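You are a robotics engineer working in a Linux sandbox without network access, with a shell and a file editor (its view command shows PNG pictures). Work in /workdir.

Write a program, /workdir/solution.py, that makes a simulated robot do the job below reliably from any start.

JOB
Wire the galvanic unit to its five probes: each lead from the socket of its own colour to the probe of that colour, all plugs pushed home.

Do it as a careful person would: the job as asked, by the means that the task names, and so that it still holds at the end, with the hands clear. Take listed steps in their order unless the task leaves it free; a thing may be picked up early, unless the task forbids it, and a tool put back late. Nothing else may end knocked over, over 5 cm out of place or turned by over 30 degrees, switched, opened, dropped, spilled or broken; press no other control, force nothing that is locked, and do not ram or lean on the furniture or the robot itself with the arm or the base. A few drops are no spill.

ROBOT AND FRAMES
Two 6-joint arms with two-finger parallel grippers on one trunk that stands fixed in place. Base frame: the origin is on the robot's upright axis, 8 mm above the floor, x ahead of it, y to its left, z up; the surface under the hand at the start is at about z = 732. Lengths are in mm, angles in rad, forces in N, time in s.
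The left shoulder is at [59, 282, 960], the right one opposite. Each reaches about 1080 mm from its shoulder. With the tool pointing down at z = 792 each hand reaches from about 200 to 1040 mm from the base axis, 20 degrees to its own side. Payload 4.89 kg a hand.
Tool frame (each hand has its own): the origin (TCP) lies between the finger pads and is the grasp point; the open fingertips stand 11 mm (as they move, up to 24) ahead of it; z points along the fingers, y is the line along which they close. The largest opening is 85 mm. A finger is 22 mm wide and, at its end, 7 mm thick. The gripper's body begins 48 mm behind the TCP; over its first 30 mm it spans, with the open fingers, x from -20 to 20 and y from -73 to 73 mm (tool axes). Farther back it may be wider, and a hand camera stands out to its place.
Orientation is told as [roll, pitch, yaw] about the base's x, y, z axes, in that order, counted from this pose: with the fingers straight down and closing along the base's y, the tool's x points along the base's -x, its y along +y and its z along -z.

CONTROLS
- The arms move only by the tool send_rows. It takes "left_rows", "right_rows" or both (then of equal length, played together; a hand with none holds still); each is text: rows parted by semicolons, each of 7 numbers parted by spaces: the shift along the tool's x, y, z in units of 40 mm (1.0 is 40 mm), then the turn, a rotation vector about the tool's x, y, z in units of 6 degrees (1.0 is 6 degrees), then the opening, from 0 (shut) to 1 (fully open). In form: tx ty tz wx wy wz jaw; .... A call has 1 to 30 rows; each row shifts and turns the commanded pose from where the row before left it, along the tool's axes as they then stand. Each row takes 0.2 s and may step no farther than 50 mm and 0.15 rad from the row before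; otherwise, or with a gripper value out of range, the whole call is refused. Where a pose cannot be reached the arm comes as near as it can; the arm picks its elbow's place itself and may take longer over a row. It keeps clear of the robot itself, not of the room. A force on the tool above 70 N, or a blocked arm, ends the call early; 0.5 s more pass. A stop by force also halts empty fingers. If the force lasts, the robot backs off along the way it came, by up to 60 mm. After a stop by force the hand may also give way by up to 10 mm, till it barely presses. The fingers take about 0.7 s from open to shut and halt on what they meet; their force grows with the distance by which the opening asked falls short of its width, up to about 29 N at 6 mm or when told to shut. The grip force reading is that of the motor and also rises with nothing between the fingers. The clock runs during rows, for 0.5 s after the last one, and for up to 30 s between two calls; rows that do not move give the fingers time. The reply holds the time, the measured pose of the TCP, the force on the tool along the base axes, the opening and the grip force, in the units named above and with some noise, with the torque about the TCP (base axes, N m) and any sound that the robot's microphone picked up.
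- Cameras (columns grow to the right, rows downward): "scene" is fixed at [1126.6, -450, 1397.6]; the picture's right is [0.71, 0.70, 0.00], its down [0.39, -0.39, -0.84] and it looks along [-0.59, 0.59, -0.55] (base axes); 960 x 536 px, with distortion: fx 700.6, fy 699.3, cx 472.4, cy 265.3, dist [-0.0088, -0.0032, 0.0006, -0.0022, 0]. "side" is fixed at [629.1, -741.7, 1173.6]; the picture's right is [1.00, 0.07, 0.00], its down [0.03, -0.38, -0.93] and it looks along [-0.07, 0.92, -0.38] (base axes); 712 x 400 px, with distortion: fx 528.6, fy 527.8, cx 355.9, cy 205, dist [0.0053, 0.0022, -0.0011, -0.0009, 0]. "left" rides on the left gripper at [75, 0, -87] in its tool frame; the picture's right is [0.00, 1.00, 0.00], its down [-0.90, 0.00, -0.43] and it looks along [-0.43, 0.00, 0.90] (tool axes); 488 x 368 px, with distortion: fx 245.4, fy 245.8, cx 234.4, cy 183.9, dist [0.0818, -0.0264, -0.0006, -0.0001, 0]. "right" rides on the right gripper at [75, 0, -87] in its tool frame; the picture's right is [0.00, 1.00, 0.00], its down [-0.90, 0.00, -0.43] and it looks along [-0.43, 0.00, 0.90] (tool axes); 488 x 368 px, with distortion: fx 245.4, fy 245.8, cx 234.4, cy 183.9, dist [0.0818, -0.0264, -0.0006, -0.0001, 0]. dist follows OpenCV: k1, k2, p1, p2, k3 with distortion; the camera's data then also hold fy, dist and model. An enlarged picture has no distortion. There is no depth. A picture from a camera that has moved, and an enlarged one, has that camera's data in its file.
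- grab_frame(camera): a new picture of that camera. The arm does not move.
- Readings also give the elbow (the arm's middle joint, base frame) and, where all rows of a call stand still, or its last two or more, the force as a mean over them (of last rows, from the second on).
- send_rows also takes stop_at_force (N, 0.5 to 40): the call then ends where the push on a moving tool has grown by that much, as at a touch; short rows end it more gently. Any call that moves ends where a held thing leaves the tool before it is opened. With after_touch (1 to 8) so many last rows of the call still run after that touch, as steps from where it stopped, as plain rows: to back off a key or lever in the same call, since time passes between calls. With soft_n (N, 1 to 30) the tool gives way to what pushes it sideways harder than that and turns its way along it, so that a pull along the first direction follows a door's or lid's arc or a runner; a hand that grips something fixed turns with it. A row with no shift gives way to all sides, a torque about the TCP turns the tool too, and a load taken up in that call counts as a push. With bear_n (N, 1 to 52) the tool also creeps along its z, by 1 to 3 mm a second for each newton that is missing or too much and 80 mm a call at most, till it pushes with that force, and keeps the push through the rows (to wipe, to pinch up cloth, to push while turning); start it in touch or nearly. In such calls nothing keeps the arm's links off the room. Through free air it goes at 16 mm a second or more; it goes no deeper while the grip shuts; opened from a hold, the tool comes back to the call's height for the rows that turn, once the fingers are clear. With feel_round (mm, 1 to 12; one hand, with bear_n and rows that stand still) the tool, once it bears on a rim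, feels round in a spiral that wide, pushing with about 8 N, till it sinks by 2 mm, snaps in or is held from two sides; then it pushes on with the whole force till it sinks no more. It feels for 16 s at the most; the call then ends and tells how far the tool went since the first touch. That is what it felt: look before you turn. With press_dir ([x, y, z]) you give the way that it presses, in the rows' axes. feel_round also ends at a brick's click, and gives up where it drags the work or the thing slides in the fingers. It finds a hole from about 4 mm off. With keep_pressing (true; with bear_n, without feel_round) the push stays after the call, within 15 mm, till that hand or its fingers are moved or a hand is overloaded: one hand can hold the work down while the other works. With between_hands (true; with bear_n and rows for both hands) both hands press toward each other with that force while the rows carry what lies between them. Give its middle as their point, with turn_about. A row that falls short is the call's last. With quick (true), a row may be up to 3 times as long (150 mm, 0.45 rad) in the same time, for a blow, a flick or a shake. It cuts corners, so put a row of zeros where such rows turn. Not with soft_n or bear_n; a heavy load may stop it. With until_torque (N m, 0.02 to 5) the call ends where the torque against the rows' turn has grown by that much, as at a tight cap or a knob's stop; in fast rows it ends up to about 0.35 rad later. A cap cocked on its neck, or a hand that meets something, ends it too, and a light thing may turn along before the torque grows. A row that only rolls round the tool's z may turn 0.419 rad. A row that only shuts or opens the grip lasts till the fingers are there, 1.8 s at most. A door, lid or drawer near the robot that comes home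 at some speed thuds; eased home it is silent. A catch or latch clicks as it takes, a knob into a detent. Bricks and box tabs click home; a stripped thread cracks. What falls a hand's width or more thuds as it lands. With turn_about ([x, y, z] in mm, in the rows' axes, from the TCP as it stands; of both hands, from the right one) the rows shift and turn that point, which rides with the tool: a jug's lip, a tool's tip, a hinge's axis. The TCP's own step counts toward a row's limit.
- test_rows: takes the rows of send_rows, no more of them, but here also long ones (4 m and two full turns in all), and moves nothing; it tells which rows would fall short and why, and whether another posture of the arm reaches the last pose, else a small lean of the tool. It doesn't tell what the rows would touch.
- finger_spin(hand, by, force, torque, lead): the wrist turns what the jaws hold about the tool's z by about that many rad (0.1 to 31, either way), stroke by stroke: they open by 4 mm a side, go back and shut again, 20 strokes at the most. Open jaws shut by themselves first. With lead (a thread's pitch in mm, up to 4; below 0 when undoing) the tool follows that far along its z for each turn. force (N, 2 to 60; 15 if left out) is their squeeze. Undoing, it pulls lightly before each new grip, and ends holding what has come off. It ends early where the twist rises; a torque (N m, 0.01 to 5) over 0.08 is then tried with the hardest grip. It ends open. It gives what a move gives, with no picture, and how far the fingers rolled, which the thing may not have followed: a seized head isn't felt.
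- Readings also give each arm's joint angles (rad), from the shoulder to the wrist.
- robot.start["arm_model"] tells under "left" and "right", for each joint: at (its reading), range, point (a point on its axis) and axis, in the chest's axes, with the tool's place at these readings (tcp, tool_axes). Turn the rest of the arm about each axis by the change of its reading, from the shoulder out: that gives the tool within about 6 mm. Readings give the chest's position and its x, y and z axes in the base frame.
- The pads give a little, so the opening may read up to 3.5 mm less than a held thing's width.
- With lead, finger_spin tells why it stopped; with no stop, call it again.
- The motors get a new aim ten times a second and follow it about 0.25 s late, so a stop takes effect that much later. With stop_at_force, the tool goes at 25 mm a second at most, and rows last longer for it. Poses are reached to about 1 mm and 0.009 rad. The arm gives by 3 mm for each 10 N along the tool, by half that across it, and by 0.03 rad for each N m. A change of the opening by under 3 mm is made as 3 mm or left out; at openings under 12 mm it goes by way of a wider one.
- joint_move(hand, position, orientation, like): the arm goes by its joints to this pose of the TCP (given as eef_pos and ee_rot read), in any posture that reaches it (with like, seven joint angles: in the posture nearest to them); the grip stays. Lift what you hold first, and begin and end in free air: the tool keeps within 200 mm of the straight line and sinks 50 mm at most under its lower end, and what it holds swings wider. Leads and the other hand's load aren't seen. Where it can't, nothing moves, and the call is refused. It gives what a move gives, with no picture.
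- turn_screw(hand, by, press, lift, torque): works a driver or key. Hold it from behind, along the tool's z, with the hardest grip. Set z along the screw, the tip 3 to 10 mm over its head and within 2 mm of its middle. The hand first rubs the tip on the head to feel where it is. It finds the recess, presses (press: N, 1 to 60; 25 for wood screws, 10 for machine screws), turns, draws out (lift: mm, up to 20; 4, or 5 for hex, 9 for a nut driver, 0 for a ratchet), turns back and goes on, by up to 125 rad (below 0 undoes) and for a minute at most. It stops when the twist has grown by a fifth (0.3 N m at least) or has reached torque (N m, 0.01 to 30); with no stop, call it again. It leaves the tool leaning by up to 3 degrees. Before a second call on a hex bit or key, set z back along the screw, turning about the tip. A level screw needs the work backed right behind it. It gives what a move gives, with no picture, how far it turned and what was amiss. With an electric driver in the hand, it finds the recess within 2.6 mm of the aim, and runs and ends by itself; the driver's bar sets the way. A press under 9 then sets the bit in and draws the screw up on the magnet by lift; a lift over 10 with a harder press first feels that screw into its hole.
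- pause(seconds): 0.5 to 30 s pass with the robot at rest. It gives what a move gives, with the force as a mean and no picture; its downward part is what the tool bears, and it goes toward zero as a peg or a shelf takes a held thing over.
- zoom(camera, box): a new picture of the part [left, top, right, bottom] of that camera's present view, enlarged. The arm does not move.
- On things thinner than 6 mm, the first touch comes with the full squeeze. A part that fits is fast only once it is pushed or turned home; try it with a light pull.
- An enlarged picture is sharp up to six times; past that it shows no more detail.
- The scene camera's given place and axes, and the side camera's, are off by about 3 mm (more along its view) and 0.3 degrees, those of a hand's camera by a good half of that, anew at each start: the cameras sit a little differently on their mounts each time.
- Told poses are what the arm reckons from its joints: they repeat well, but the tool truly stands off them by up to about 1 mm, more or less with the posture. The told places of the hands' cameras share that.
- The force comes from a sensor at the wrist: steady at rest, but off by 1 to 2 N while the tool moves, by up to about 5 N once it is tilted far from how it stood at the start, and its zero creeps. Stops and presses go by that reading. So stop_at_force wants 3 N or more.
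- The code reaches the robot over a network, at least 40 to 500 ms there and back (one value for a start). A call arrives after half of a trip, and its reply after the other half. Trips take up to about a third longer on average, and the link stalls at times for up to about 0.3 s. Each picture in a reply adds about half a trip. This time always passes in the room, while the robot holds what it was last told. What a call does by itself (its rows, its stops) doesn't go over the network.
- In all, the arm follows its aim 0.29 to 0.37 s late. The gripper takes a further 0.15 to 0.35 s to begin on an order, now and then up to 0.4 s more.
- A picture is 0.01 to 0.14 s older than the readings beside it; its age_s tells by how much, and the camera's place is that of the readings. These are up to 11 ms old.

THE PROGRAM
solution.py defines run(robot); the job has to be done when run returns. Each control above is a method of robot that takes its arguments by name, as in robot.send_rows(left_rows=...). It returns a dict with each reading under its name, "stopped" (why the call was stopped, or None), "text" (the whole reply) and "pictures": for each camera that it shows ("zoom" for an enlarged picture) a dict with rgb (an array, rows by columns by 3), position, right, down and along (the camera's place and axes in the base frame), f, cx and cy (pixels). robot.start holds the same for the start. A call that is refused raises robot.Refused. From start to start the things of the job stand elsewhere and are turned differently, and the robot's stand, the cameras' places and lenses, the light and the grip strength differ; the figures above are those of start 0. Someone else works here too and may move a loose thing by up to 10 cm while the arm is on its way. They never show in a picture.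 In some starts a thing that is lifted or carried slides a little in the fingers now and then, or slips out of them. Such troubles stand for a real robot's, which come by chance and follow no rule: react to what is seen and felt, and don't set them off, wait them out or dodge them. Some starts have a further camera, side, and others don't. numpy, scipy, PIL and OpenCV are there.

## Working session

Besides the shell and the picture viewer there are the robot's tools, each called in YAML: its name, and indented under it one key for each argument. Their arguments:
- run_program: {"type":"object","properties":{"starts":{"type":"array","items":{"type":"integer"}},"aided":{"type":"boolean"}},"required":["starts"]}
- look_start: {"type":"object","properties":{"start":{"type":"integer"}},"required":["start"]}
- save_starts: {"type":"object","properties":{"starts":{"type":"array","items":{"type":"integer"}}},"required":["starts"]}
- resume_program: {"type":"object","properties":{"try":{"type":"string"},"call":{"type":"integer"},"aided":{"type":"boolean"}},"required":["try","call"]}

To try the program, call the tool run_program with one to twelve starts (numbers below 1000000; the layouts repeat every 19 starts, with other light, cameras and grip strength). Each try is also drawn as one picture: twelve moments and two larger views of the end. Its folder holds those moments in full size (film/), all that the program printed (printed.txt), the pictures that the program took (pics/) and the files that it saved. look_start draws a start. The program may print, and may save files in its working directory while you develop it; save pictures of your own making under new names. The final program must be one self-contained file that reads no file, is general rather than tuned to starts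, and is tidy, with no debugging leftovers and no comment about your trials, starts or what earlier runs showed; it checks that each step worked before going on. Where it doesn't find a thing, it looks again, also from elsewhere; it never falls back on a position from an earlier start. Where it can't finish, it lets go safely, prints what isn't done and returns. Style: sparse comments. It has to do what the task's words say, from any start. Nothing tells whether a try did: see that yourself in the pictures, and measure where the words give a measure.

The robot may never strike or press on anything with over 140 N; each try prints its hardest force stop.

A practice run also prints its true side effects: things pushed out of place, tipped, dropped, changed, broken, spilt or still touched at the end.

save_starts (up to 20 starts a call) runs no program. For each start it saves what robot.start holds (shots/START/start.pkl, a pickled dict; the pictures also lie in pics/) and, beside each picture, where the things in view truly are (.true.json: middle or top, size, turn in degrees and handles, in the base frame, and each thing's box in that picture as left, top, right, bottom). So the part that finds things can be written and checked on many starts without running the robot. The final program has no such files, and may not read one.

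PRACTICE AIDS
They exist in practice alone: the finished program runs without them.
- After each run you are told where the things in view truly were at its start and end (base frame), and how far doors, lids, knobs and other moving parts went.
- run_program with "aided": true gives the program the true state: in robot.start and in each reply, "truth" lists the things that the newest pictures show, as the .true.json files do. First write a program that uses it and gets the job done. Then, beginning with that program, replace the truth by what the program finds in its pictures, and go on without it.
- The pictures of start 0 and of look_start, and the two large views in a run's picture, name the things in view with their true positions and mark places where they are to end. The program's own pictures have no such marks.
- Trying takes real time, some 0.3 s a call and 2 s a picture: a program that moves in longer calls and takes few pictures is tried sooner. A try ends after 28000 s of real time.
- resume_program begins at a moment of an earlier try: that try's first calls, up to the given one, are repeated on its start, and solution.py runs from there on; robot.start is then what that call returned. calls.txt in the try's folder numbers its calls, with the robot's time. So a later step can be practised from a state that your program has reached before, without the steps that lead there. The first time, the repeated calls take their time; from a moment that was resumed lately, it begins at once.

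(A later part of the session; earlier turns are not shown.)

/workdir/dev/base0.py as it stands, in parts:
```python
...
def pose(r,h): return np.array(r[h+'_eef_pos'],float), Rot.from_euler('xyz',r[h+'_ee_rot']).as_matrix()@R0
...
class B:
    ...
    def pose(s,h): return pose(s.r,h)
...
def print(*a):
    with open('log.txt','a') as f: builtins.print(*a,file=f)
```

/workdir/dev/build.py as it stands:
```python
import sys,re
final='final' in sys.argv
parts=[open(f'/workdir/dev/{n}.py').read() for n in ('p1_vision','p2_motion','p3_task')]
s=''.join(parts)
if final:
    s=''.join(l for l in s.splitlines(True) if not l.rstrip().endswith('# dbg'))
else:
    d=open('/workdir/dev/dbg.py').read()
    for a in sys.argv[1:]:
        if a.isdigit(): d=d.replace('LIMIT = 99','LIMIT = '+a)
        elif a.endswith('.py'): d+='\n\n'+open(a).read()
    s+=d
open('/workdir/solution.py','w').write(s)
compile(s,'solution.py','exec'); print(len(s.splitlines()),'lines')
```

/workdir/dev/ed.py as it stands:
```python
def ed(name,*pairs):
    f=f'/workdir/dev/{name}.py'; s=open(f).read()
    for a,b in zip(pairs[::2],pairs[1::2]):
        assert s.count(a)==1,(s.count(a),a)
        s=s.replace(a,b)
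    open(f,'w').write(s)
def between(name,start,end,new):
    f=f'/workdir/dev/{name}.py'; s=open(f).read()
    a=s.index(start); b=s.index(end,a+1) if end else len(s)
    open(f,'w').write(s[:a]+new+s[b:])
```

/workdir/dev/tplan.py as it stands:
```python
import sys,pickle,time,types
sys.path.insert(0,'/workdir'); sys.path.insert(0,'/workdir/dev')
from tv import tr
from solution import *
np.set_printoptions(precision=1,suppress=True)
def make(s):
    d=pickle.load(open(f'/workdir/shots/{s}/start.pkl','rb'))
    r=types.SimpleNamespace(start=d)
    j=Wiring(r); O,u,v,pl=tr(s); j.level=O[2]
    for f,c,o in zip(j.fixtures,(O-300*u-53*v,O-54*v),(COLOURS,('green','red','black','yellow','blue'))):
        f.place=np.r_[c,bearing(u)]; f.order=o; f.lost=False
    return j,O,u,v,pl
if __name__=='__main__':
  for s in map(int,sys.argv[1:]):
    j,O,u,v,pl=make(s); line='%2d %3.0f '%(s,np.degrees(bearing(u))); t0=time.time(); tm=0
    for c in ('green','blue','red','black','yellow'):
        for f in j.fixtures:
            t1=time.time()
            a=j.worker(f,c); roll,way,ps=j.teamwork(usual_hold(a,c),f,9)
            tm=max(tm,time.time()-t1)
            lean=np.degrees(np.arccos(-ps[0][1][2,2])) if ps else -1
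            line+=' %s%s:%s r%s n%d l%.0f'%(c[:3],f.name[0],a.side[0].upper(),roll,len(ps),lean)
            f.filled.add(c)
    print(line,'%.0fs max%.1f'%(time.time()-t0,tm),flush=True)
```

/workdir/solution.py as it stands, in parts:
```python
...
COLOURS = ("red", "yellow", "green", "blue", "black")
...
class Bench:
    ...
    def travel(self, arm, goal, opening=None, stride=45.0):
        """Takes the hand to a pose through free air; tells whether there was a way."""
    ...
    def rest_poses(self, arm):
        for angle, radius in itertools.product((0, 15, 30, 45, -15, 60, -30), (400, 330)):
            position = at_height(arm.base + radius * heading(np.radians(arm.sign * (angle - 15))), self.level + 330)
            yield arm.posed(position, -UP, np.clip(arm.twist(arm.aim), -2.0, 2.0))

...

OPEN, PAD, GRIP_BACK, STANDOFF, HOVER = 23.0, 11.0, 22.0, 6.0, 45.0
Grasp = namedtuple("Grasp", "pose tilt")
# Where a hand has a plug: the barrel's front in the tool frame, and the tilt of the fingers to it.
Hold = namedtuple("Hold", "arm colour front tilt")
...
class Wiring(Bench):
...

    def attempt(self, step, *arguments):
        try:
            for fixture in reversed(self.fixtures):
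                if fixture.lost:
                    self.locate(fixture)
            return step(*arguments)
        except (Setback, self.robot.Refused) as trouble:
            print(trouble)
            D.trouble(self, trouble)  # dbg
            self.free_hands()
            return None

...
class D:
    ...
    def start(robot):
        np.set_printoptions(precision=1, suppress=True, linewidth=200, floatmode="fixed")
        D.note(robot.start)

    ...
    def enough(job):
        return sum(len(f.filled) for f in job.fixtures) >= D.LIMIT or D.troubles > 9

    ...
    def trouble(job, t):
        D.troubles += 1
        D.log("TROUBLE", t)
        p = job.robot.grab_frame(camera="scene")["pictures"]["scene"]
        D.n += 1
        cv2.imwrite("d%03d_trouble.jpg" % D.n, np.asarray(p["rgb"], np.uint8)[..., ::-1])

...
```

View /tmp/m.png

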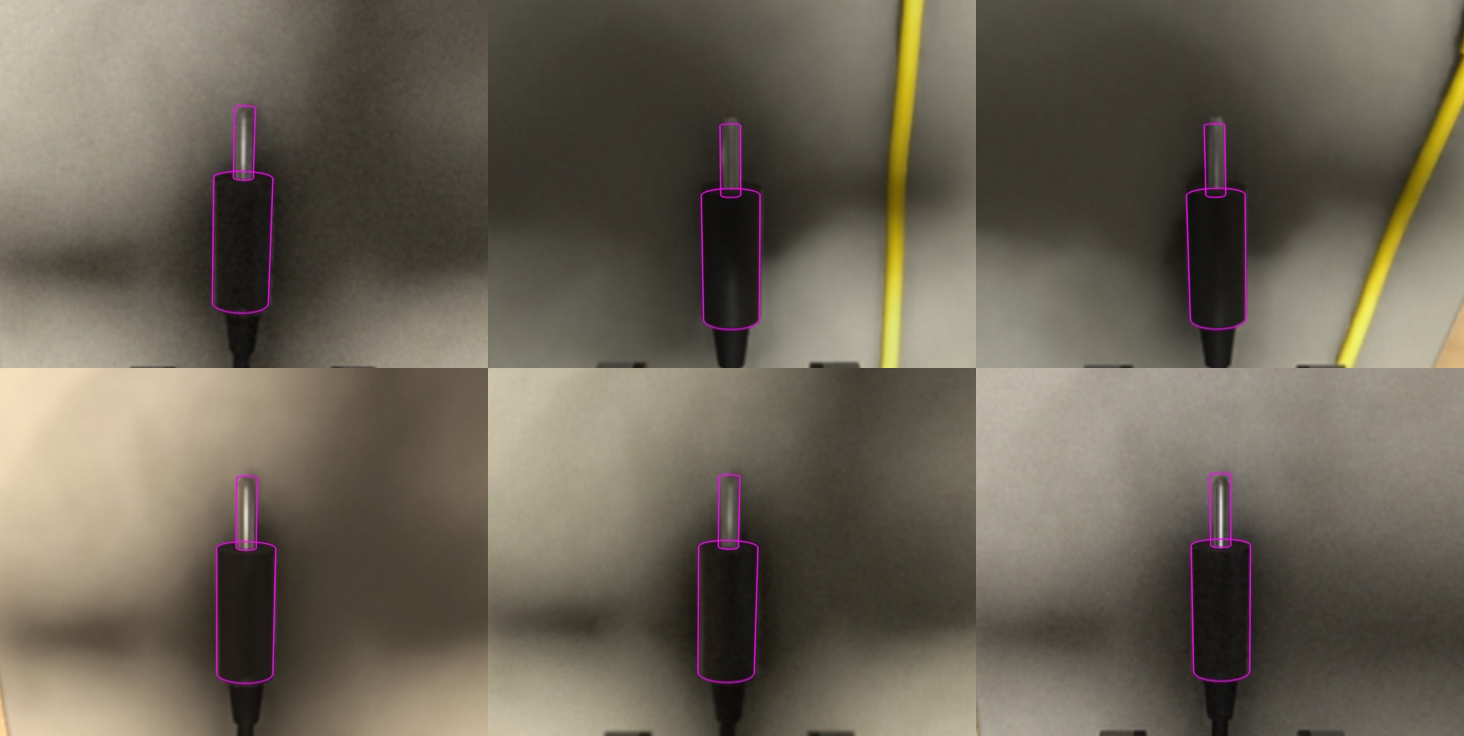

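```bash
cd /workdir/dev; python3 - <<'E'
from ed import *
between('p3_task','    def attempt(self',None,'''    def attempt(self, *steps):
        """Runs steps, each a method with its arguments; after a setback it frees the hands and returns None."""
        for step, *arguments in steps:
            try:
                result = step(*arguments)
            except (Setback, self.robot.Refused) as trouble:
                print(trouble)
                D.trouble(self, trouble)  # dbg
                return self.attempt([self.free_hands]) if step != self.free_hands else None
        return result

    def work(self, *step):
        return self.attempt(*([self.locate, f] for f in reversed(self.fixtures) if f.lost), step)

    def wire(self):
        """Returns the sockets whose plugs are not home."""
        sockets = self.work(self.sequence) or self.work(self.sequence)
        if not sockets:
            return list(itertools.product(COLOURS, self.fixtures))
        proud = []
        for _ in range(ROUNDS):
            for colour, fixture in proud:
                self.work(self.reseat, colour, fixture)
            for (colour, fixture), _ in itertools.product(sockets, range(GOES)):
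                if D.enough(self): return sockets  # dbg
                if colour not in fixture.filled:
                    self.work(self.connect, colour, fixture)
            proud = [(colour, f) for f in self.fixtures for colour in self.work(self.inspect, f) or ()]
            undone = proud + [(colour, fixture) for colour, fixture in sockets if colour not in fixture.filled]
            if not undone:
                break
        return undone

    def withdraw(self, arm):
        if arm.pose[0][2] < self.level + 300:
            any(self.travel(arm, pose) for pose in itertools.islice(self.rest_poses(arm), 4))


def run(robot):
    D.start(robot)  # dbg
    job = Wiring(robot)
    undone = job.wire()
    for arm in job.arms * 2:
        job.attempt([job.withdraw, arm])
    print("Not done: " + ", ".join(f"{c} plug at the {f.name}" for c, f in undone) if undone else "All plugs are home.")
''')
ed('p3_task','''OPEN, PAD, GRIP_BACK, STANDOFF, HOVER = 23.0, 11.0, 22.0, 6.0, 45.0
''','''OPEN, PAD, GRIP_BACK, STANDOFF, HOVER = 23.0, 11.0, 22.0, 6.0, 45.0
ROUNDS, GOES = 3, 5
''')
E
cd ..; python3 dev/build.py; python3 -m pyflakes solution.py 2>&1 | head; (python3 dev/tplan.py 0 2 3 8 12 15 > /tmp/a.txt & python3 dev/tplan.py 9 > /tmp/b.txt; wait; cat /tmp/a.txt /tmp/b.txt)
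```

```text
1464 lines
python3.13: No module named pyflakes
 0  44  greu:R r0 n30 l37 grep:L r15 n4 l55 bluu:R r0 n30 l37 blup:L r0 n30 l43 redu:R r0 n30 l37 redp:L r0 n12 l37 blau:R r0 n30 l37 blap:L r0 n30 l43 yelu:R r0 n30 l37 yelp:L r0 n30 l43 7s max2.2
 2 138  greu:R r0 n30 l43 grep:L r0 n30 l37 bluu:R r0 n26 l55 blup:L r0 n30 l30 redu:R r5 n30 l43 redp:L r0 n30 l37 blau:R r-20 n11 l55 blap:L r0 n30 l30 yelu:R r0 n30 l22 yelp:L r0 n30 l30 9s max4.5
 3  45  greu:R r0 n30 l37 grep:L r10 n4 l62 bluu:R r0 n30 l37 blup:L r0 n30 l43 redu:R r0 n30 l37 redp:L r0 n17 l37 blau:R r0 n30 l37 blap:L r0 n30 l37 yelu:R r0 n30 l37 yelp:L r0 n30 l43 7s max1.5
 8  43  greu:R r0 n30 l37 grep:L r20 n8 l37 bluu:R r0 n30 l37 blup:L r0 n30 l43 redu:R r0 n30 l37 redp:L r0 n6 l43 blau:R r0 n30 l37 blap:L r0 n25 l43 yelu:R r0 n30 l37 yelp:L r0 n30 l43 8s max2.6
12  50  greu:R r0 n30 l37 grep:L r0 n5 l62 bluu:R r0 n30 l37 blup:L r-5 n30 l43 redu:R r0 n30 l37 redp:L r0 n17 l37 blau:R r0 n30 l43 blap:L r0 n30 l37 yelu:R r0 n30 l37 yelp:L r0 n30 l37 5s max1.0
15  37  greu:R r0 n30 l37 grep:L r15 n4 l55 bluu:R r0 n30 l37 blup:L r0 n30 l43 redu:R r0 n30 l37 redp:L r0 n11 l43 blau:R r0 n30 l37 blap:L r0 n30 l43 yelu:R r0 n30 l37 yelp:L r0 n30 l43 7s max2.1
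 9  86  greu:L r0 n30 l12 grep:L r30 n1 l37 bluu:L r0 n30 l22 blup:L r0 n3 l30 redu:L r20 n7 l55 redp:L r20 n3 l30 blau:L r0 n30 l30 blap:L r15 n3 l30 yelu:L r0 n30 l37 yelp:L r5 n3 l30 24s max10.2
```

run_program:
  starts: [3,5]

```text
start 3: the program ran to its end; ended at 685 s after 463 calls; force stops 0; side effects: none; picture: runs/009_start3/film.png
truly, at the start (base frame, mm): yellow lead middle [844.0, -53.0, 748.0]; yellow plug middle [673.0, -227.0, 751.0], turned -45.0 degrees; yellow plug middle [1016.0, 120.0, 751.0], turned 136.0 degrees; black lead middle [764.0, -87.0, 748.0]; black plug middle [594.0, -261.0, 751.0], turned 158.0 degrees; black plug middle [937.0, 86.0, 751.0], turned -51.0 degrees; red lead middle [797.0, -7.0, 748.0]; red plug middle [627.0, -182.0, 751.0], turned 136.0 degrees; red plug middle [970.0, 165.0, 751.0], turned -45.0 degrees; blue lead middle [717.0, -40.0, 748.0]; blue plug middle [546.0, -214.0, 751.0], turned -45.0 degrees; blue plug middle [889.0, 133.0, 751.0], turned 136.0 degrees; green lead middle [750.0, 40.0, 748.0]; green plug middle [579.0, -135.0, 751.0], turned 158.0 degrees; green plug middle [922.0, 212.0, 751.0], turned -51.0 degrees; probe holder middle [746.0, 199.0, 772.0], turned 45.0 degrees
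truly, at the end (base frame, mm): yellow lead middle [731.0, -8.0, 771.0]; yellow plug middle [550.0, -94.0, 785.0], turned -139.0 degrees; yellow plug middle [809.0, 189.0, 785.0], turned -144.0 degrees; black lead middle [792.0, -6.0, 763.0]; black plug middle [647.0, 4.0, 785.0], turned -144.0 degrees; black plug middle [772.0, 163.0, 785.0], turned -142.0 degrees; red lead middle [692.0, -62.0, 762.0]; red plug middle [518.0, -126.0, 785.0], turned -137.0 degrees; red plug middle [733.0, 138.0, 785.0], turned 29.0 degrees; blue lead middle [789.0, 23.0, 760.0]; blue plug middle [614.0, -28.0, 785.0], turned 50.0 degrees; blue plug middle [847.0, 215.0, 785.0], turned -132.0 degrees; green lead middle [740.0, -23.0, 763.0]; green plug middle [582.0, -61.0, 785.0], turned -137.0 degrees; green plug middle [695.0, 112.0, 785.0], turned 36.0 degrees; galvanic unit middle [536.0, -16.0, 797.0], turned 45.0 degrees
Not done: green plug at the probe, blue plug at the probe, red plug at the probe, black plug at the probe, yellow plug at the probe

start 5: the program ran to its end; ended at 719 s after 480 calls; force stops 0; side effects: none; picture: runs/009_start5/film.png
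truly, at the start (base frame, mm): yellow lead middle [821.0, -21.0, 752.0]; yellow plug middle [658.0, -202.0, 755.0], turned -43.0 degrees; yellow plug middle [985.0, 160.0, 755.0], turned 138.0 degrees; black lead middle [743.0, -58.0, 752.0]; black plug middle [581.0, -240.0, 755.0], turned 161.0 degrees; black plug middle [908.0, 122.0, 755.0], turned -49.0 degrees; red lead middle [772.0, 23.0, 752.0]; red plug middle [610.0, -159.0, 755.0], turned 138.0 degrees; red plug middle [938.0, 203.0, 755.0], turned -43.0 degrees; blue lead middle [694.0, -14.0, 752.0]; blue plug middle [531.0, -195.0, 755.0], turned -43.0 degrees; blue plug middle [858.0, 167.0, 755.0], turned 138.0 degrees; green lead middle [723.0, 68.0, 752.0]; green plug middle [561.0, -114.0, 755.0], turned 161.0 degrees; green plug middle [888.0, 248.0, 755.0], turned -49.0 degrees; galvanic unit middle [512.0, 3.0, 801.0], turned 48.0 degrees
truly, at the end (base frame, mm): yellow lead middle [704.0, 18.0, 775.0]; yellow plug middle [528.0, -78.0, 789.0], turned 61.0 degrees; yellow plug middle [776.0, 220.0, 789.0], turned 35.0 degrees; black lead middle [768.0, 22.0, 767.0]; black plug middle [622.0, 23.0, 789.0], turned 50.0 degrees; black plug middle [740.0, 191.0, 789.0], turned 1.0 degrees; red lead middle [668.0, -37.0, 767.0]; red plug middle [496.0, -111.0, 789.0], turned -159.0 degrees; red plug middle [703.0, 164.0, 789.0], turned 34.0 degrees; blue lead middle [762.0, 51.0, 764.0]; blue plug middle [591.0, -10.0, 789.0], turned 50.0 degrees; blue plug middle [813.0, 247.0, 789.0], turned -131.0 degrees; green lead middle [716.0, 3.0, 767.0]; green plug middle [559.0, -43.0, 789.0], turned -146.0 degrees; green plug middle [667.0, 136.0, 789.0], turned 37.0 degrees; probe holder middle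 [700.0, 245.0, 776.0], turned 37.0 degrees
All plugs are home.
```

```bash
cd /workdir; python3 dev/summ.py runs/009_start*; grep -a " fix probe\|=====" runs/009_start3/log.txt | cut -c1-120
```

```text
## runs/009_start3
  15 gre u R d016 t5 s0.38 [1.3 1.0 0.5] e-0.1 roll 0 |d14.2 F18 side -1.8 -1.5 SNAP
  66 gre p L UNHELD d022 t5 s0.33 [ 2.6 -0.8  0.9] e5.2 roll 10 |d18.2 F9 side -5.7 -0.8 no BEHIND |d21.9 F12 side -7.5 1.0 no
 129 blu p L d029 t5 s0.33 [ 2.6 -0.8  1.3] e4.4 roll 0 |d14.2 F14 side 0.8 -0.9 SNAP
 178 blu u R d035 t5 s0.37 [1.4 1.1 0.6] e-0.3 roll 0 |d13.8 F11 side -0.4 -0.4 SNAP
 232 red u R d041 t5 s0.35 [0.4 1.4 1.3] e0.2 roll 0 |d13.7 F8 side 2.3 -0.0 SNAP
 284 red p L d048 t5 s0.31 [ 2.0 -0.7  1.6] e5.4 roll 0 |d13.2 F17 side 0.4 -4.0 SNAP
 336 bla p L d055 t10 s0.36 [ 3.3 -1.1  1.5] e5.4 roll 0 |d12.5 F14 side 0.8 0.2 SNAP
 388 bla u R d061 t5 s0.37 [-0.5  1.0  2.4] e-0.1 roll 0 |d12.6 F13 side -2.0 -2.1 SNAP
 442 yel u R d067 t5 s0.39 [1.2 1.4 1.7] e-0.4 roll 0 |d12.7 F18 side -0.7 -1.6 SNAP
 496 yel p L fetch left back 14 tilt 30 by [-35.1  51.2   0.0] 0.00
 529 yel p L d079 t5 s0.34 [ 2.7 -1.0  1.2] e5.2 roll 0 |d13.8 F18 side 0.5 -1.7 SNAP
   seat red s0.85 c1.00 0.3,-0.3 yel s0.94 c1.00 -1.1,-0.5 gre s0.87 c1.00 0.3,-0.0 blu s0.86 c1.00 0.4,-0.0 bla s0.93 c1.00 -1.2,0.1
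   seat red s0.94 c1.00 -1.1,0.0 yel s0.89 c1.00 -1.1,0.3 gre s0.88 c1.00 -6.0,-1.6 blu s0.89 c1.00 -0.6,0.5 bla s0.88 c1.00 -1.7,0.3
 584 gre p L UNHELD BEHIND |d21.9 F10 side -4.8 0.6 no
   seat red s0.85 c1.00 0.4,-0.4 yel s0.94 c1.00 -1.1,-0.4 gre s0.86 c1.00 0.4,-0.0 blu s0.86 c1.00 0.4,0.0 bla s0.93 c1.00 -1.2,0.1
   seat red s0.93 c1.00 -1.1,-0.0 yel s0.82 c1.00 -1.3,0.3 gre s0.86 c1.00 -5.4,-1.6 blu s0.83 c1.00 -0.7,0.3 bla s0.92 c1.00 -1.8,0.1
 618 gre p L BEHIND |d20.2 F23 side 2.8 -1.7 SNAP
   seat red s0.86 c1.00 0.5,-0.5 yel s0.90 c1.00 -1.1,-0.4 gre s0.86 c1.00 0.3,-0.1 blu s0.86 c1.00 0.4,-0.1 bla s0.94 c1.00 -1.2,0.0
   seat red s0.18 c0.33 -7.8,2.0 yel s0.00 c0.36 0.0,0.0 gre s0.16 c0.33 -8.1,1.6 blu s0.00 c0.00 1325.0,-0.1 bla s0.00 c0.56 3.2,-0.3
## runs/009_start5
  18 gre u R d020 t5 s0.42 [ 1.9 -0.7  1.9] e0.3 roll 0 |d13.6 F13 side -2.0 -0.3 SNAP
  66 gre p L UNHELD d026 t5 s0.31 [-1.2  0.5  0.5] e-2.1 roll 10 |d17.6 F9 side -3.8 -1.1 no BEHIND |d21.7 F10 side -8.1 -0.3 no
 131 blu p L d032 t5 s0.33 [-1.3  0.7  0.9] e-2.1 roll 0 |d10.1 F20 side 2.5 -2.5 no BEHIND |d12.0 F28 side 1.4 0.3 SNAP
 195 blu u R d038 t5 s0.37 [ 2.1 -0.9  1.7] e0.7 roll 0 |d12.8 F11 side -1.5 0.8 SNAP
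 250 red u R d044 t5 s0.36 [ 0.5 -0.8  1.9] e0.7 roll 0 |d10.1 F19 side 0.3 -0.0 no BEHIND |d10.4 F20 side -0.0 -0.1 SNAP
 319 red p L d050 t5 s0.34 [-0.8  0.7  0.9] e-1.7 roll 0 |d10.3 F19 side 0.2 -3.1 no BEHIND |d10.5 F24 side -1.0 -0.7 SNAP
 384 bla p L d057 t5 s0.34 [-0.3  0.6  0.1] e-1.9 roll 0 |d13.5 F16 side -1.1 -1.3 SNAP
 440 bla u R d063 t5 s0.35 [-0.6 -0.7  3.1] e1.6 roll 0 |d13.4 F18 side -2.3 -2.8 SNAP
 492 yel u R d069 t5 s0.38 [ 1.8 -0.6  1.7] e0.4 roll 0 |d12.7 F13 side -1.7 -0.4 SNAP
 541 yel p L d077 t5 s0.33 [-1.7  0.5  0.2] e-2.2 roll 0 |d10.9 F19 side 0.0 -1.4 no BEHIND |d12.0 F29 side 1.8 -0.1 SNAP
   seat red s0.86 c1.00 0.2,-0.2 yel s0.94 c1.00 -1.5,-0.5 gre s0.87 c1.00 0.1,-0.0 blu s0.90 c1.00 -1.2,0.0 bla s0.84 c1.00 0.0,0.2
   seat red s0.95 c1.00 -0.4,0.0 yel s0.83 c1.00 -0.2,0.5 gre s0.87 c1.00 -5.4,-1.6 blu s0.83 c1.00 0.1,0.3 bla s0.89 c1.00 -1.6,0.1
 626 gre p L UNHELD BEHIND |d22.9 F12 side -7.6 0.6 no
   seat red s0.85 c1.00 0.1,-0.2 yel s0.93 c1.00 -1.6,-0.4 gre s0.85 c1.00 0.1,0.1 blu s0.94 c1.00 -1.2,0.1 bla s0.85 c1.00 0.1,0.2
   seat red s0.91 c1.00 -0.3,0.1 yel s0.84 c1.00 0.4,0.3 gre s0.88 c1.00 -4.7,-1.6 blu s0.83 c1.00 0.4,0.3 bla s0.87 c1.00 -1.9,0.1
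 663 gre p L BEHIND |d8.9 F12 side 1.2 0.1 SNAP
   seat red s0.85 c1.00 0.3,-0.3 yel s0.92 c1.00 -1.4,-0.6 gre s0.86 c1.00 0.3,-0.2 blu s0.90 c1.00 -1.1,-0.2 bla s0.84 c1.00 0.1,-0.1
   seat red s0.86 c1.00 4.4,0.4 yel s0.84 c1.00 1.7,0.8 gre s0.58 c1.00 1.0,-0.4 blu s0.86 c1.00 0.3,1.0 bla s0.86 c1.00 1.6,0.6
   3.2 d001 fix probe [781.8 162.4 751.9] 45.36 sup 4.52 4.74 moved None eye [ -6.8   8.3 300.9]
   3.2 d002 fix probe [814.1 195.2 751.7] 45.30 sup 3.53 3.75 moved None eye [-52.9   8.2 301.1]
   3.2 d003 fix probe [781.8 162.4 751.9] 45.36 sup 4.52 4.74 moved None eye [ -6.8   8.3 300.9]
  10.8 d008 fix probe [787.7 160.6 759.0] 45.24 sup 1.83 2.01 moved [ 2.9 -6.0 15.1] eye [  64.7 -113.9  275.4]
  10.8 d009 fix probe [787.7 160.7 759.0] 45.25 sup 1.85 2.01 moved [ 2.9 -6.0 15.0] eye [  64.7 -114.0  275.4]
  15.1 ===== green unit right
  66.0 ===== green probe left
  71.3 d017 fix probe [786.8 162.4 755.4] 45.37 sup 1.94 2.13 moved [ 3.5 -4.1 10.4] eye [  64.5 -114.7  280.9]
  86.9 d020 fix probe [782.0 163.1 750.9] 45.44 sup 2.99 2.82 moved [-5.7  3.9  5.4] eye [-67.1  18.9 192.0]
  86.9 d021 fix probe [782.0 163.1 750.7] 45.44 sup 3.01 2.82 moved [ 1.0 -0.5  5.2] eye [-67.1  19.0 192.1]
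 128.9 ===== blue probe left
 132.8 d024 fix probe [773.6 172.8 752.0] 38.78 sup 1.47 2.26 moved [ 1.9 12.3  6.5] eye [  80.4 -124.2  283.8]
 146.6 d027 fix probe [769.5 171.8 750.7] 38.55 sup 3.15 2.84 moved [-5.5  1.5  4.7] eye [ 98.1  22.1 194.1]
 157.9 d028 fix probe [769.3 171.9 750.5] 38.42 sup 3.13 3.19 moved [-0.1 -0.1  4.4] eye [ 96.3  22.7 195.8]
 178.2 ===== blue unit right
 231.7 ===== red unit right
 283.9 ===== red probe left
 288.9 d042 fix probe [769.6 177.7 749.6] 32.27 sup 0.83 2.06 moved [3.8 4.0 4.3] eye [  76.4 -115.8  287.7]
 288.9 d043 fix probe [775.4 169.6 758.0] 38.72 sup 1.69 2.07 moved [ 3.3 -6.1 12.7] eye [  63.5 -113.7  279.3]
 302.5 d046 fix probe [769.5 171.8 751.0] 38.51 sup 4.02 4.61 moved [ 0.1 -0.7  5.4] eye [-46.8  24.1 194.1]
 315.7 d047 fix probe [769.8 171.8 751.1] 38.51 sup 3.97 4.65 moved [ 0.2 -0.6  5.4] eye [-47.8  24.7 195.0]
 335.9 ===== black probe left
 340.7 d049 fix probe [769.5 178.3 748.6] 32.46 sup 0.87 2.04 moved [3.8 4.8 2.9] eye [  76.4 -117.3  288.3]
 340.7 d050 fix probe [775.2 169.9 757.2] 38.81 sup 1.70 2.00 moved [ 3.1 -5.4 11.5] eye [  63.8 -114.9  279.7]
 359.6 d053 fix probe [769.5 172.0 751.3] 38.66 sup 4.63 5.00 moved [-6.3  5.1  5.3] eye [  5.7   8.1 200.0]
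 370.3 d054 fix probe [769.5 171.9 751.5] 38.69 sup 4.55 5.00 moved [-0.1 -1.0  5.4] eye [  4.6   8.4 201.1]
 388.4 ===== black unit right
 442.3 ===== yellow unit right
 496.0 ===== yellow probe left
 504.7 d068 fix probe [773.8 173.6 750.4] 38.95 sup 1.74 2.29 moved [ 4.4 -2.3  5.1] eye [  61.7 -118.8  285.6]
 509.5 d070 fix probe [772.7 173.7 751.5] 38.87 sup 2.23 3.38 moved [-2.1  0.8  6.2] eye [ -15.7 -157.9  283.9]
 528.9 ===== yellow probe left
 530.8 d072 fix probe [789.8 162.1 744.8] 51.76 sup 0.84 2.22 moved [  4.4 -20.2  -0.5] eye [  39.7 -110.3  291.1]
 530.8 d073 fix probe [774.3 172.7 753.1] 38.69 sup 1.38 2.22 moved [-1.0 -2.3  7.8] eye [  69.0 -116.4  282.8]
 544.4 d076 fix probe [769.9 171.5 751.1] 38.67 sup 3.88 3.93 moved [-6.3  1.9  5.4] eye [ 51.9  21.3 194.0]
 555.2 d077 fix probe [774.4 166.2 751.0] 38.80 sup 1.04 2.89 moved [ 0.1 -7.4  5.3] eye [ 50.7  28.9 195.4]
 555.2 d078 fix probe [769.6 172.0 750.9] 38.50 sup 3.68 3.97 moved [0.1 0.1 5.2] eye [ 50.7  21.6 195.5]
 583.9 d086 fix probe [769.9 171.8 751.5] 38.71 sup 4.02 4.36 moved [ 0.1 -0.8  5.8] eye [ -0.9 -13.0 284.6]
 583.9 ===== green probe left again
 588.4 d092 fix probe [778.0 156.2 744.9] 27.59 sup 0.81 3.14 moved [ -3.5 -18.8  -0.7] eye [-91.6   8.7 199.3]
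 588.4 d093 fix probe [769.6 172.4 750.7] 38.73 sup 3.21 3.32 moved [ 0.1 -0.9  5.0] eye [-91.8   8.4 193.5]
 588.4 d094 fix probe [769.4 172.4 750.9] 38.72 sup 3.20 3.32 moved [-0.1 -0.4  5.2] eye [-91.7   8.4 193.3]
 618.2 d101 fix probe [762.0 175.9 751.5] 34.28 sup 3.67 4.38 moved [-3.6  6.9  5.8] eye [  5.9 -21.0 284.5]
 618.2 ===== green probe left again
 622.4 d107 fix probe [768.4 160.6 742.2] 23.46 sup 0.84 2.77 moved [ -3.2 -17.9  -3.4] eye [-82.9  10.0 200.6]
 622.4 d108 fix probe [762.0 177.1 750.9] 34.26 sup 2.77 2.81 moved [ 0.8 -0.6  5.2] eye [-83.5   8.1 191.9]
 635.8 d109 fix probe [768.1 161.4 742.4] 24.20 sup 0.93 2.76 moved [ -3.4 -16.9  -3.3] eye [-83.8  10.1 201.5]
 635.8 d110 fix probe [762.0 176.9 751.0] 34.25 sup 2.81 2.82 moved [ 0.3 -0.6  5.3] eye [-84.4   8.3 192.9]
 677.9 d117 fix probe [775.4 166.7 750.6] 34.42 sup 1.29 2.51 moved [  5.8 -16.5   4.9] eye [ -7.2   1.7 286.1]
```

View /workdir/runs/009_start3/film.png

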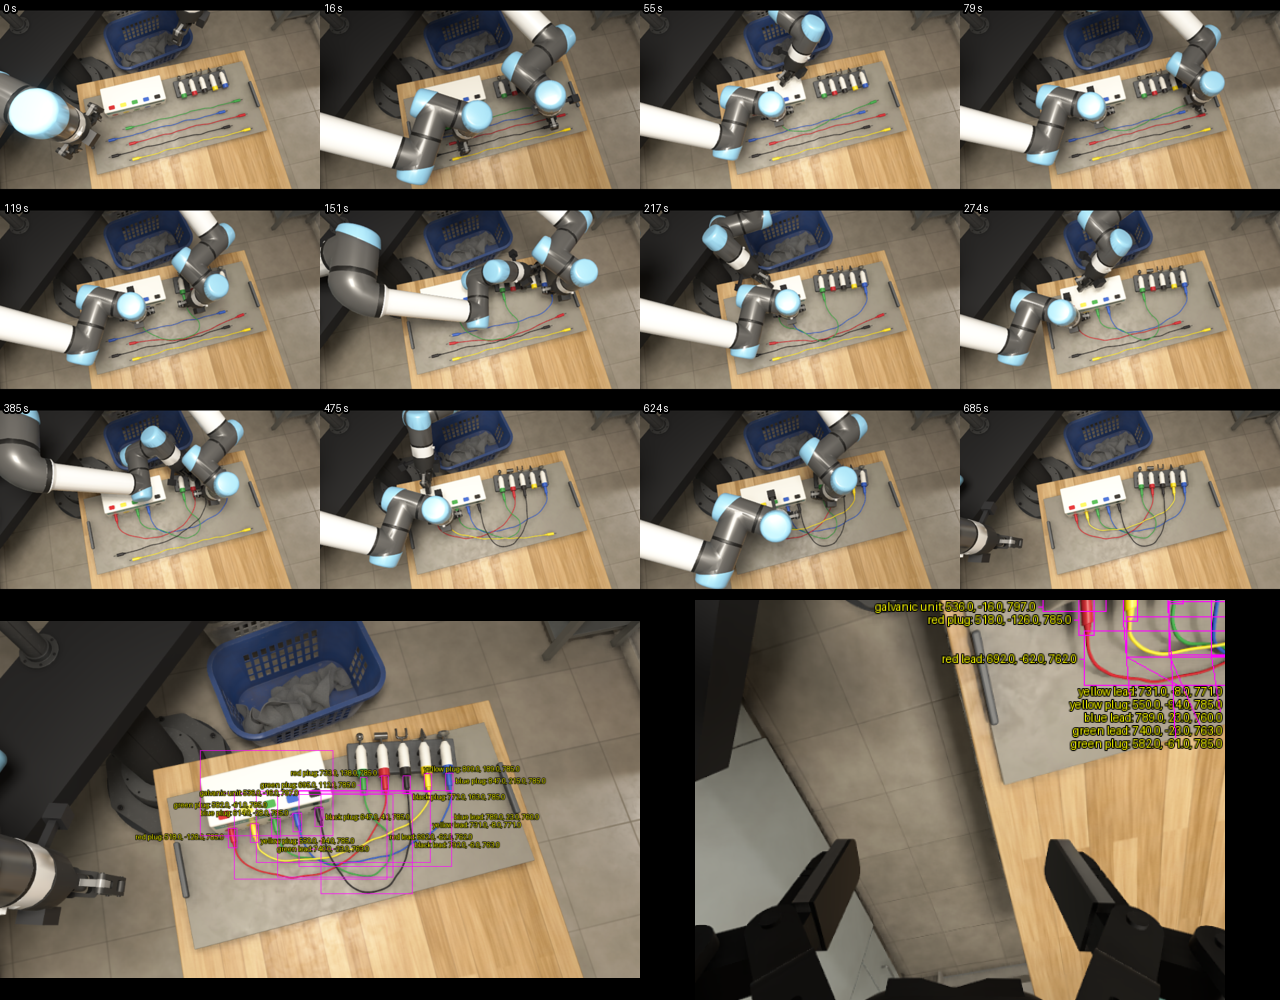

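```bash
cd /workdir; for s in 3 5; do awk '$1>60 && $1<102' runs/009_start$s/log.txt | cut -c1-330; done; awk '$1>618 && $1<670' runs/009_start3/log.txt | cut -c1-250
```

```text
  61.2   . cmd 15.4 at [-0.3 14.0  0.5] F [-2.5 -4.0  0.1] w 11.50 
  62.5   . cmd 15.4 at [ 0.3 15.0 -0.1] F [-0.4 -1.2 -0.3] w 22.90 
  63.9   - r 4 [602.1 -81.3 855.7] err [ 0.8 -0.1  0.2] F [ 0.4 -0.1 -0.3] w 22.90 
  66.0   - l 7 [552.5  42.6 926.2] err [ -0.6  -1.9 -20.6] F [-0.7 -0.9 -1.6] w 0.00 
  66.0 ===== green probe left
  71.3   - l 19 [879.4  91.2 931.3] err [-0.1  1.3  0.8] F [-0.1  0.8  0.7] w 85.10 
  71.3 d017 fix probe [786.8 162.4 755.4] 45.37 sup 1.94 2.13 moved [ 3.5 -4.1 10.4] eye [  64.5 -114.7  280.9]
  71.3 d018 overview [919.9 213.0 750.9] 52.30 s 1.50
  71.3 crowding 0 at [126.7 -59.2   5.9] 6.93
  73.6   - l 6 [902.2 190.2 829.9] err [-0.6  0.9  0.2] F [-0.4  0.5  0.6] w 23.30 
  73.6 d019 hover [918.7 209.4 750.9] 52.34 s 1.50
  74.8   - l 2 [902.9 188.9 795.9] err [0.0 0.2 0.7] F [-0.3  0.7  0.8] w 23.30 
  78.9   - l 30 [904.3 190.7 755.9] err [-0.3  0.1 15.0] F [-0.3  0.1  1.0] w 23.30 STOP
  78.9 touch left 746.02 level 745.04
  79.7   - l 1 [904.3 190.7 771.6] err [-0.2  0.0  0.5] F [0.3 0.4 0.7] w 23.30 
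  81.2   - l 1 [904.3 190.7 771.6] err [-0.2  0.0  0.4] F [0.1 0.5 0.6] w 11.50 
  82.7   - l 4 [900.5 185.8 841.6] err [-0.0  0.5 -0.1] F [ 0.0  0.3 -0.2] w 11.50 
  86.9   - l 13 [757.7  70.7 850.4] err [ 0.2 -0.4 -0.3] F [-0.5  0.0  0.3] w 11.80 
  86.9 d020 fix probe [782.0 163.1 750.9] 45.44 sup 2.99 2.82 moved [-5.7  3.9  5.4] eye [-67.1  18.9 192.0]
  86.9 no route right [676.0 146.4 842.2] 9.07
  86.9 no route right [676.0 146.4 842.2] 9.07
  86.9 no route right [738.3 208.3 840.8] 25.18
  86.9 no route right [738.3 208.3 840.8] 25.18
  86.9 NOTE UNHELD
  86.9 d021 fix probe [782.0 163.1 750.7] 45.44 sup 3.01 2.82 moved [ 1.0 -0.5  5.2] eye [-67.1  19.0 192.1]
  86.9 NOTE d022 t5 s0.33 [ 2.6 -0.8  0.9] e5.2
  86.9 NOTE roll 10
  90.7   - l 7 [752.4  67.7 805.0] err [ 0.3 -0.6 -0.2] F [-0.1 -0.4  0.4] w 11.50 
  94.0   . cmd 9.9 at [0.0 8.1 0.5] F [-0.9 -6.5 -1.9] w 11.50 
  95.7   . cmd 12.1 at [-0.2  9.7  0.5] F [-1.3 -8.0 -2.0] w 11.50 
  97.4   . cmd 14.3 at [-0.7 11.5  0.8] F [-3.4 -8.1 -1.7] w 11.50 
  99.0   . cmd 16.5 at [-1.1 14.2  0.4] F [-3.7 -7.9 -1.3] w 11.80 
 100.7   . cmd 18.7 at [-1.5 15.6  0.7] F [-4.1 -7.9 -1.6] w 11.80 
  61.5   . cmd 15.4 at [ 0.2 13.5  0.6] F [-0.4 -5.7 -0.5] w 12.00 
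  62.8   . cmd 15.4 at [-0.2 15.1  0.1] F [-0.5 -2.1 -0.2] w 22.80 
  64.3   - r 4 [582.0 -60.9 860.1] err [ 0.4  0.0 -0.1] F [ 0.0  0.1 -0.3] w 22.80 
  66.4   - l 7 [528.7  60.7 930.1] err [ -1.1  -2.2 -20.5] F [ 1.6  0.1 -0.4] w 0.00 
  66.4 ===== green probe left
  71.7   - l 19 [856.6 121.4 935.9] err [ 0.6  1.0 -0.4] F [-0.7  0.1  0.4] w 84.70 
  71.7 d021 fix probe [754.8 188.9 750.7] 47.74 sup 1.71 2.11 moved [-0.6  0.8  1.1] eye [  69.5 -120.4  288.9]
  71.7 d022 overview [886.8 243.2 755.5] 55.65 s 1.50
  71.7 crowding 0 at [128.6 -61.2   5.9] 7.91
  74.1   - l 6 [870.4 219.3 834.5] err [0.3 0.5 0.2] F [ 0.0 -0.3  0.7] w 22.80 
  74.1 d023 hover [887.0 244.0 755.5] 54.35 s 1.50
  75.4   - l 2 [871.9 222.9 800.5] err [ 0.5  0.8 -0.1] F [-0.2  0.9  1.1] w 22.80 
  80.1   - l 30 [873.2 224.8 760.5] err [ 0.3  0.1 13.8] F [-0.2  0.3  0.7] w 22.80 STOP
  80.1 touch left 749.42 level 749.64
  81.0   - l 1 [873.2 224.8 775.0] err [ 0.3  0.1 -0.7] F [-0.1  0.6 -0.1] w 22.80 
  82.3   - l 1 [873.2 224.8 775.0] err [0.2 0.4 0.4] F [0.0 0.3 0.1] w 12.00 
  83.8   - l 4 [869.7 219.8 845.0] err [-0.3  0.5 -0.1] F [ 0.1 -0.2 -0.4] w 12.00 
  88.0   - l 13 [727.3  94.5 853.9] err [-0.3  0.3  0.1] F [1.0 0.2 0.4] w 12.00 
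  88.0 d024 fix probe [752.4 190.0 747.4] 47.96 sup 3.06 2.92 moved [-1.1  2.5 -2.2] eye [-71.7  21.7 199.6]
  88.0 no route right [643.1 166.5 846.2] 9.12
  88.0 no route right [643.1 166.5 846.2] 9.12
  88.0 no route right [702.7 230.9 844.8] 25.04
  88.0 no route right [702.7 230.9 844.8] 25.04
  88.0 NOTE UNHELD
  88.0 d025 fix probe [752.3 189.8 747.5] 47.98 sup 3.08 3.01 moved [-0.6  0.2 -2.1] eye [-71.5  21.7 199.5]
  88.0 NOTE d026 t5 s0.31 [-1.2  0.5  0.5] e-2.1
  88.0 NOTE roll 10
  91.9   - l 7 [724.2  95.7 809.1] err [ 0.3  0.5 -0.4] F [ 0.6  0.6 -0.3] w 12.00 
  95.2   . cmd 9.4 at [0.0 8.0 0.5] F [ 1.4 -5.1 -1.3] w 12.00 
  96.9   . cmd 11.6 at [-0.0  8.9  0.7] F [ 1.4 -7.6 -1.1] w 12.00 
  98.6   . cmd 13.8 at [-0.3 11.2  0.5] F [-0.1 -8.6 -0.6] w 12.00 
 100.3   . cmd 16.0 at [-0.6 13.6  0.5] F [-1.8 -9.0 -0.6] w 12.00 
 618.2   - l 5 [809.1 122.9 932.0] err [ 0.7  0.2 -0.2] F [ 0.0 -0.6  0.7] w 85.10 
 618.2 d101 fix probe [762.0 175.9 751.5] 34.28 sup 3.67 4.38 moved [-3.6  6.9  5.8] eye [  5.9 -21.0 284.5]
 618.2 d102 SEAT red s0.93 c1.00 [-1.1 -0.0  0.0]
 618.2 d103 SEAT yellow s0.82 c1.00 [-1.3  0.3  0.0]
 618.2 d104 SEAT green s0.86 c1.00 [-5.4 -1.6  0.0]
 618.2 d105 SEAT blue s0.83 c1.00 [-0.7  0.3  0.0]
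 618.2 d106 SEAT black s0.92 c1.00 [-1.8  0.1  0.0]
 618.2 ===== green probe left again
 622.4   - l 7 [719.9  77.0 849.2] err [-0.4 -0.2  0.2] F [0.7 0.0 0.6] w 22.90 
 622.4 d107 fix probe [768.4 160.6 742.2] 23.46 sup 0.84 2.77 moved [ -3.2 -17.9  -3.4] eye [-82.9  10.0 200.6]
 622.4 d108 fix probe [762.0 177.1 750.9] 34.26 sup 2.77 2.81 moved [ 0.8 -0.6  5.2] eye [-83.5   8.1 191.9]
 622.4 no route right [645.8 172.5 845.5] 35.96
 622.4 no route right [644.8 169.6 845.5] 48.26
 622.4 no route right [643.6 173.5 844.2] 25.70
 629.5   - r 24 [641.6 174.5 840.9] err [-0.1  0.6  0.9] F [ 1.5 -1.8 -1.1] w 0.00 
 630.4   - r 1 [641.6 174.5 825.9] err [0.1 0.6 1.2] F [ 1.6 -1.4 -0.2] w 0.00 
 633.1   - r 11 [641.6 174.5 805.9] err [0.1 0.6 9.2] F [ 1.5 -1.5 -0.3] w 0.00 STOP
 633.1 press right [-100.5   65.2   70.2] z [ 0.4 -0.7 -0.6] met -0.81
 635.8   - r 10 [641.6 174.5 815.1] err [-0.6  1.1 -0.3] F [-3.2 -9.6 39.0] w 0.00 
 635.8 d109 fix probe [768.1 161.4 742.4] 24.20 sup 0.93 2.76 moved [ -3.4 -16.9  -3.3] eye [-83.8  10.1 201.5]
 635.8 d110 fix probe [762.0 176.9 751.0] 34.25 sup 2.81 2.82 moved [ 0.3 -0.6  5.3] eye [-84.4   8.3 192.9]
 639.4   - l 9 [713.9  86.0 804.2] err [-0.5  0.1 -0.7] F [ 0.2 -0.3  0.6] w 22.90 
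 639.4 NOTE BEHIND
 640.7   . cmd 5.0 at [-0.2  5.4 -0.8] F [-0.1 -0.2  0.1] w 11.50 
 642.3   . cmd 7.2 at [-0.3  5.4 -0.5] F [-0.1 -6.7  0.2] w 11.50 
 644.0   . cmd 9.4 at [-0.3  5.8 -0.2] F [  0.2 -13.1   0.2] w 11.50 
 645.7   . cmd 11.6 at [-0.2  7.1  0.8] F [  0.3 -16.9   0.1] w 11.50 
 647.4   . cmd 13.8 at [-0.1  7.5  1.3] F [ -0.4 -20.8  -0.6] w 11.50 
 649.1   . cmd 16.0 at [-0.1  9.0  1.3] F [ -0.6 -21.7  -0.5] w 11.50 
 650.7   . cmd 18.2 at [-0.1 11.7  1.5] F [  2.5 -23.3  -0.8] w 11.50 
 652.4   . cmd 20.4 at [ 0.0 13.8  1.2] F [  2.6 -22.0  -0.4] w 11.80 
 654.1   . cmd 22.6 at [ 0.5 16.2  0.9] F [  3.1 -22.1  -1.2] w 11.50 
 655.8   . cmd 24.8 at [ 0.6 20.2  0.4] F [  2.8 -17.7  -1.7] w 11.50  heard: snap
 657.5   . cmd 20.5 at [ 0.7 20.0 -0.1] F [ 1.8 -4.6  0.3] w 11.50 
 659.1   . cmd 20.5 at [ 0.9 20.1 -0.1] F [-0.2 -0.4  0.1] w 23.70 
 660.6   - l 4 [718.0  87.7 854.2] err [-0.1  0.6 -0.4] F [-0.1  0.2 -0.1] w 23.70 
 662.7   - r 7 [641.0 175.6 869.8] err [  1.9  -0.8 -26.3] F [ 1.4 -1.4 -1.0] w 0.00 
 668.6   - l 21 [ 446.3  316.5 1075.7] err [-0.3 -0.9  0.5] F [-0.1  0.1  0.6] w 23.70 
```

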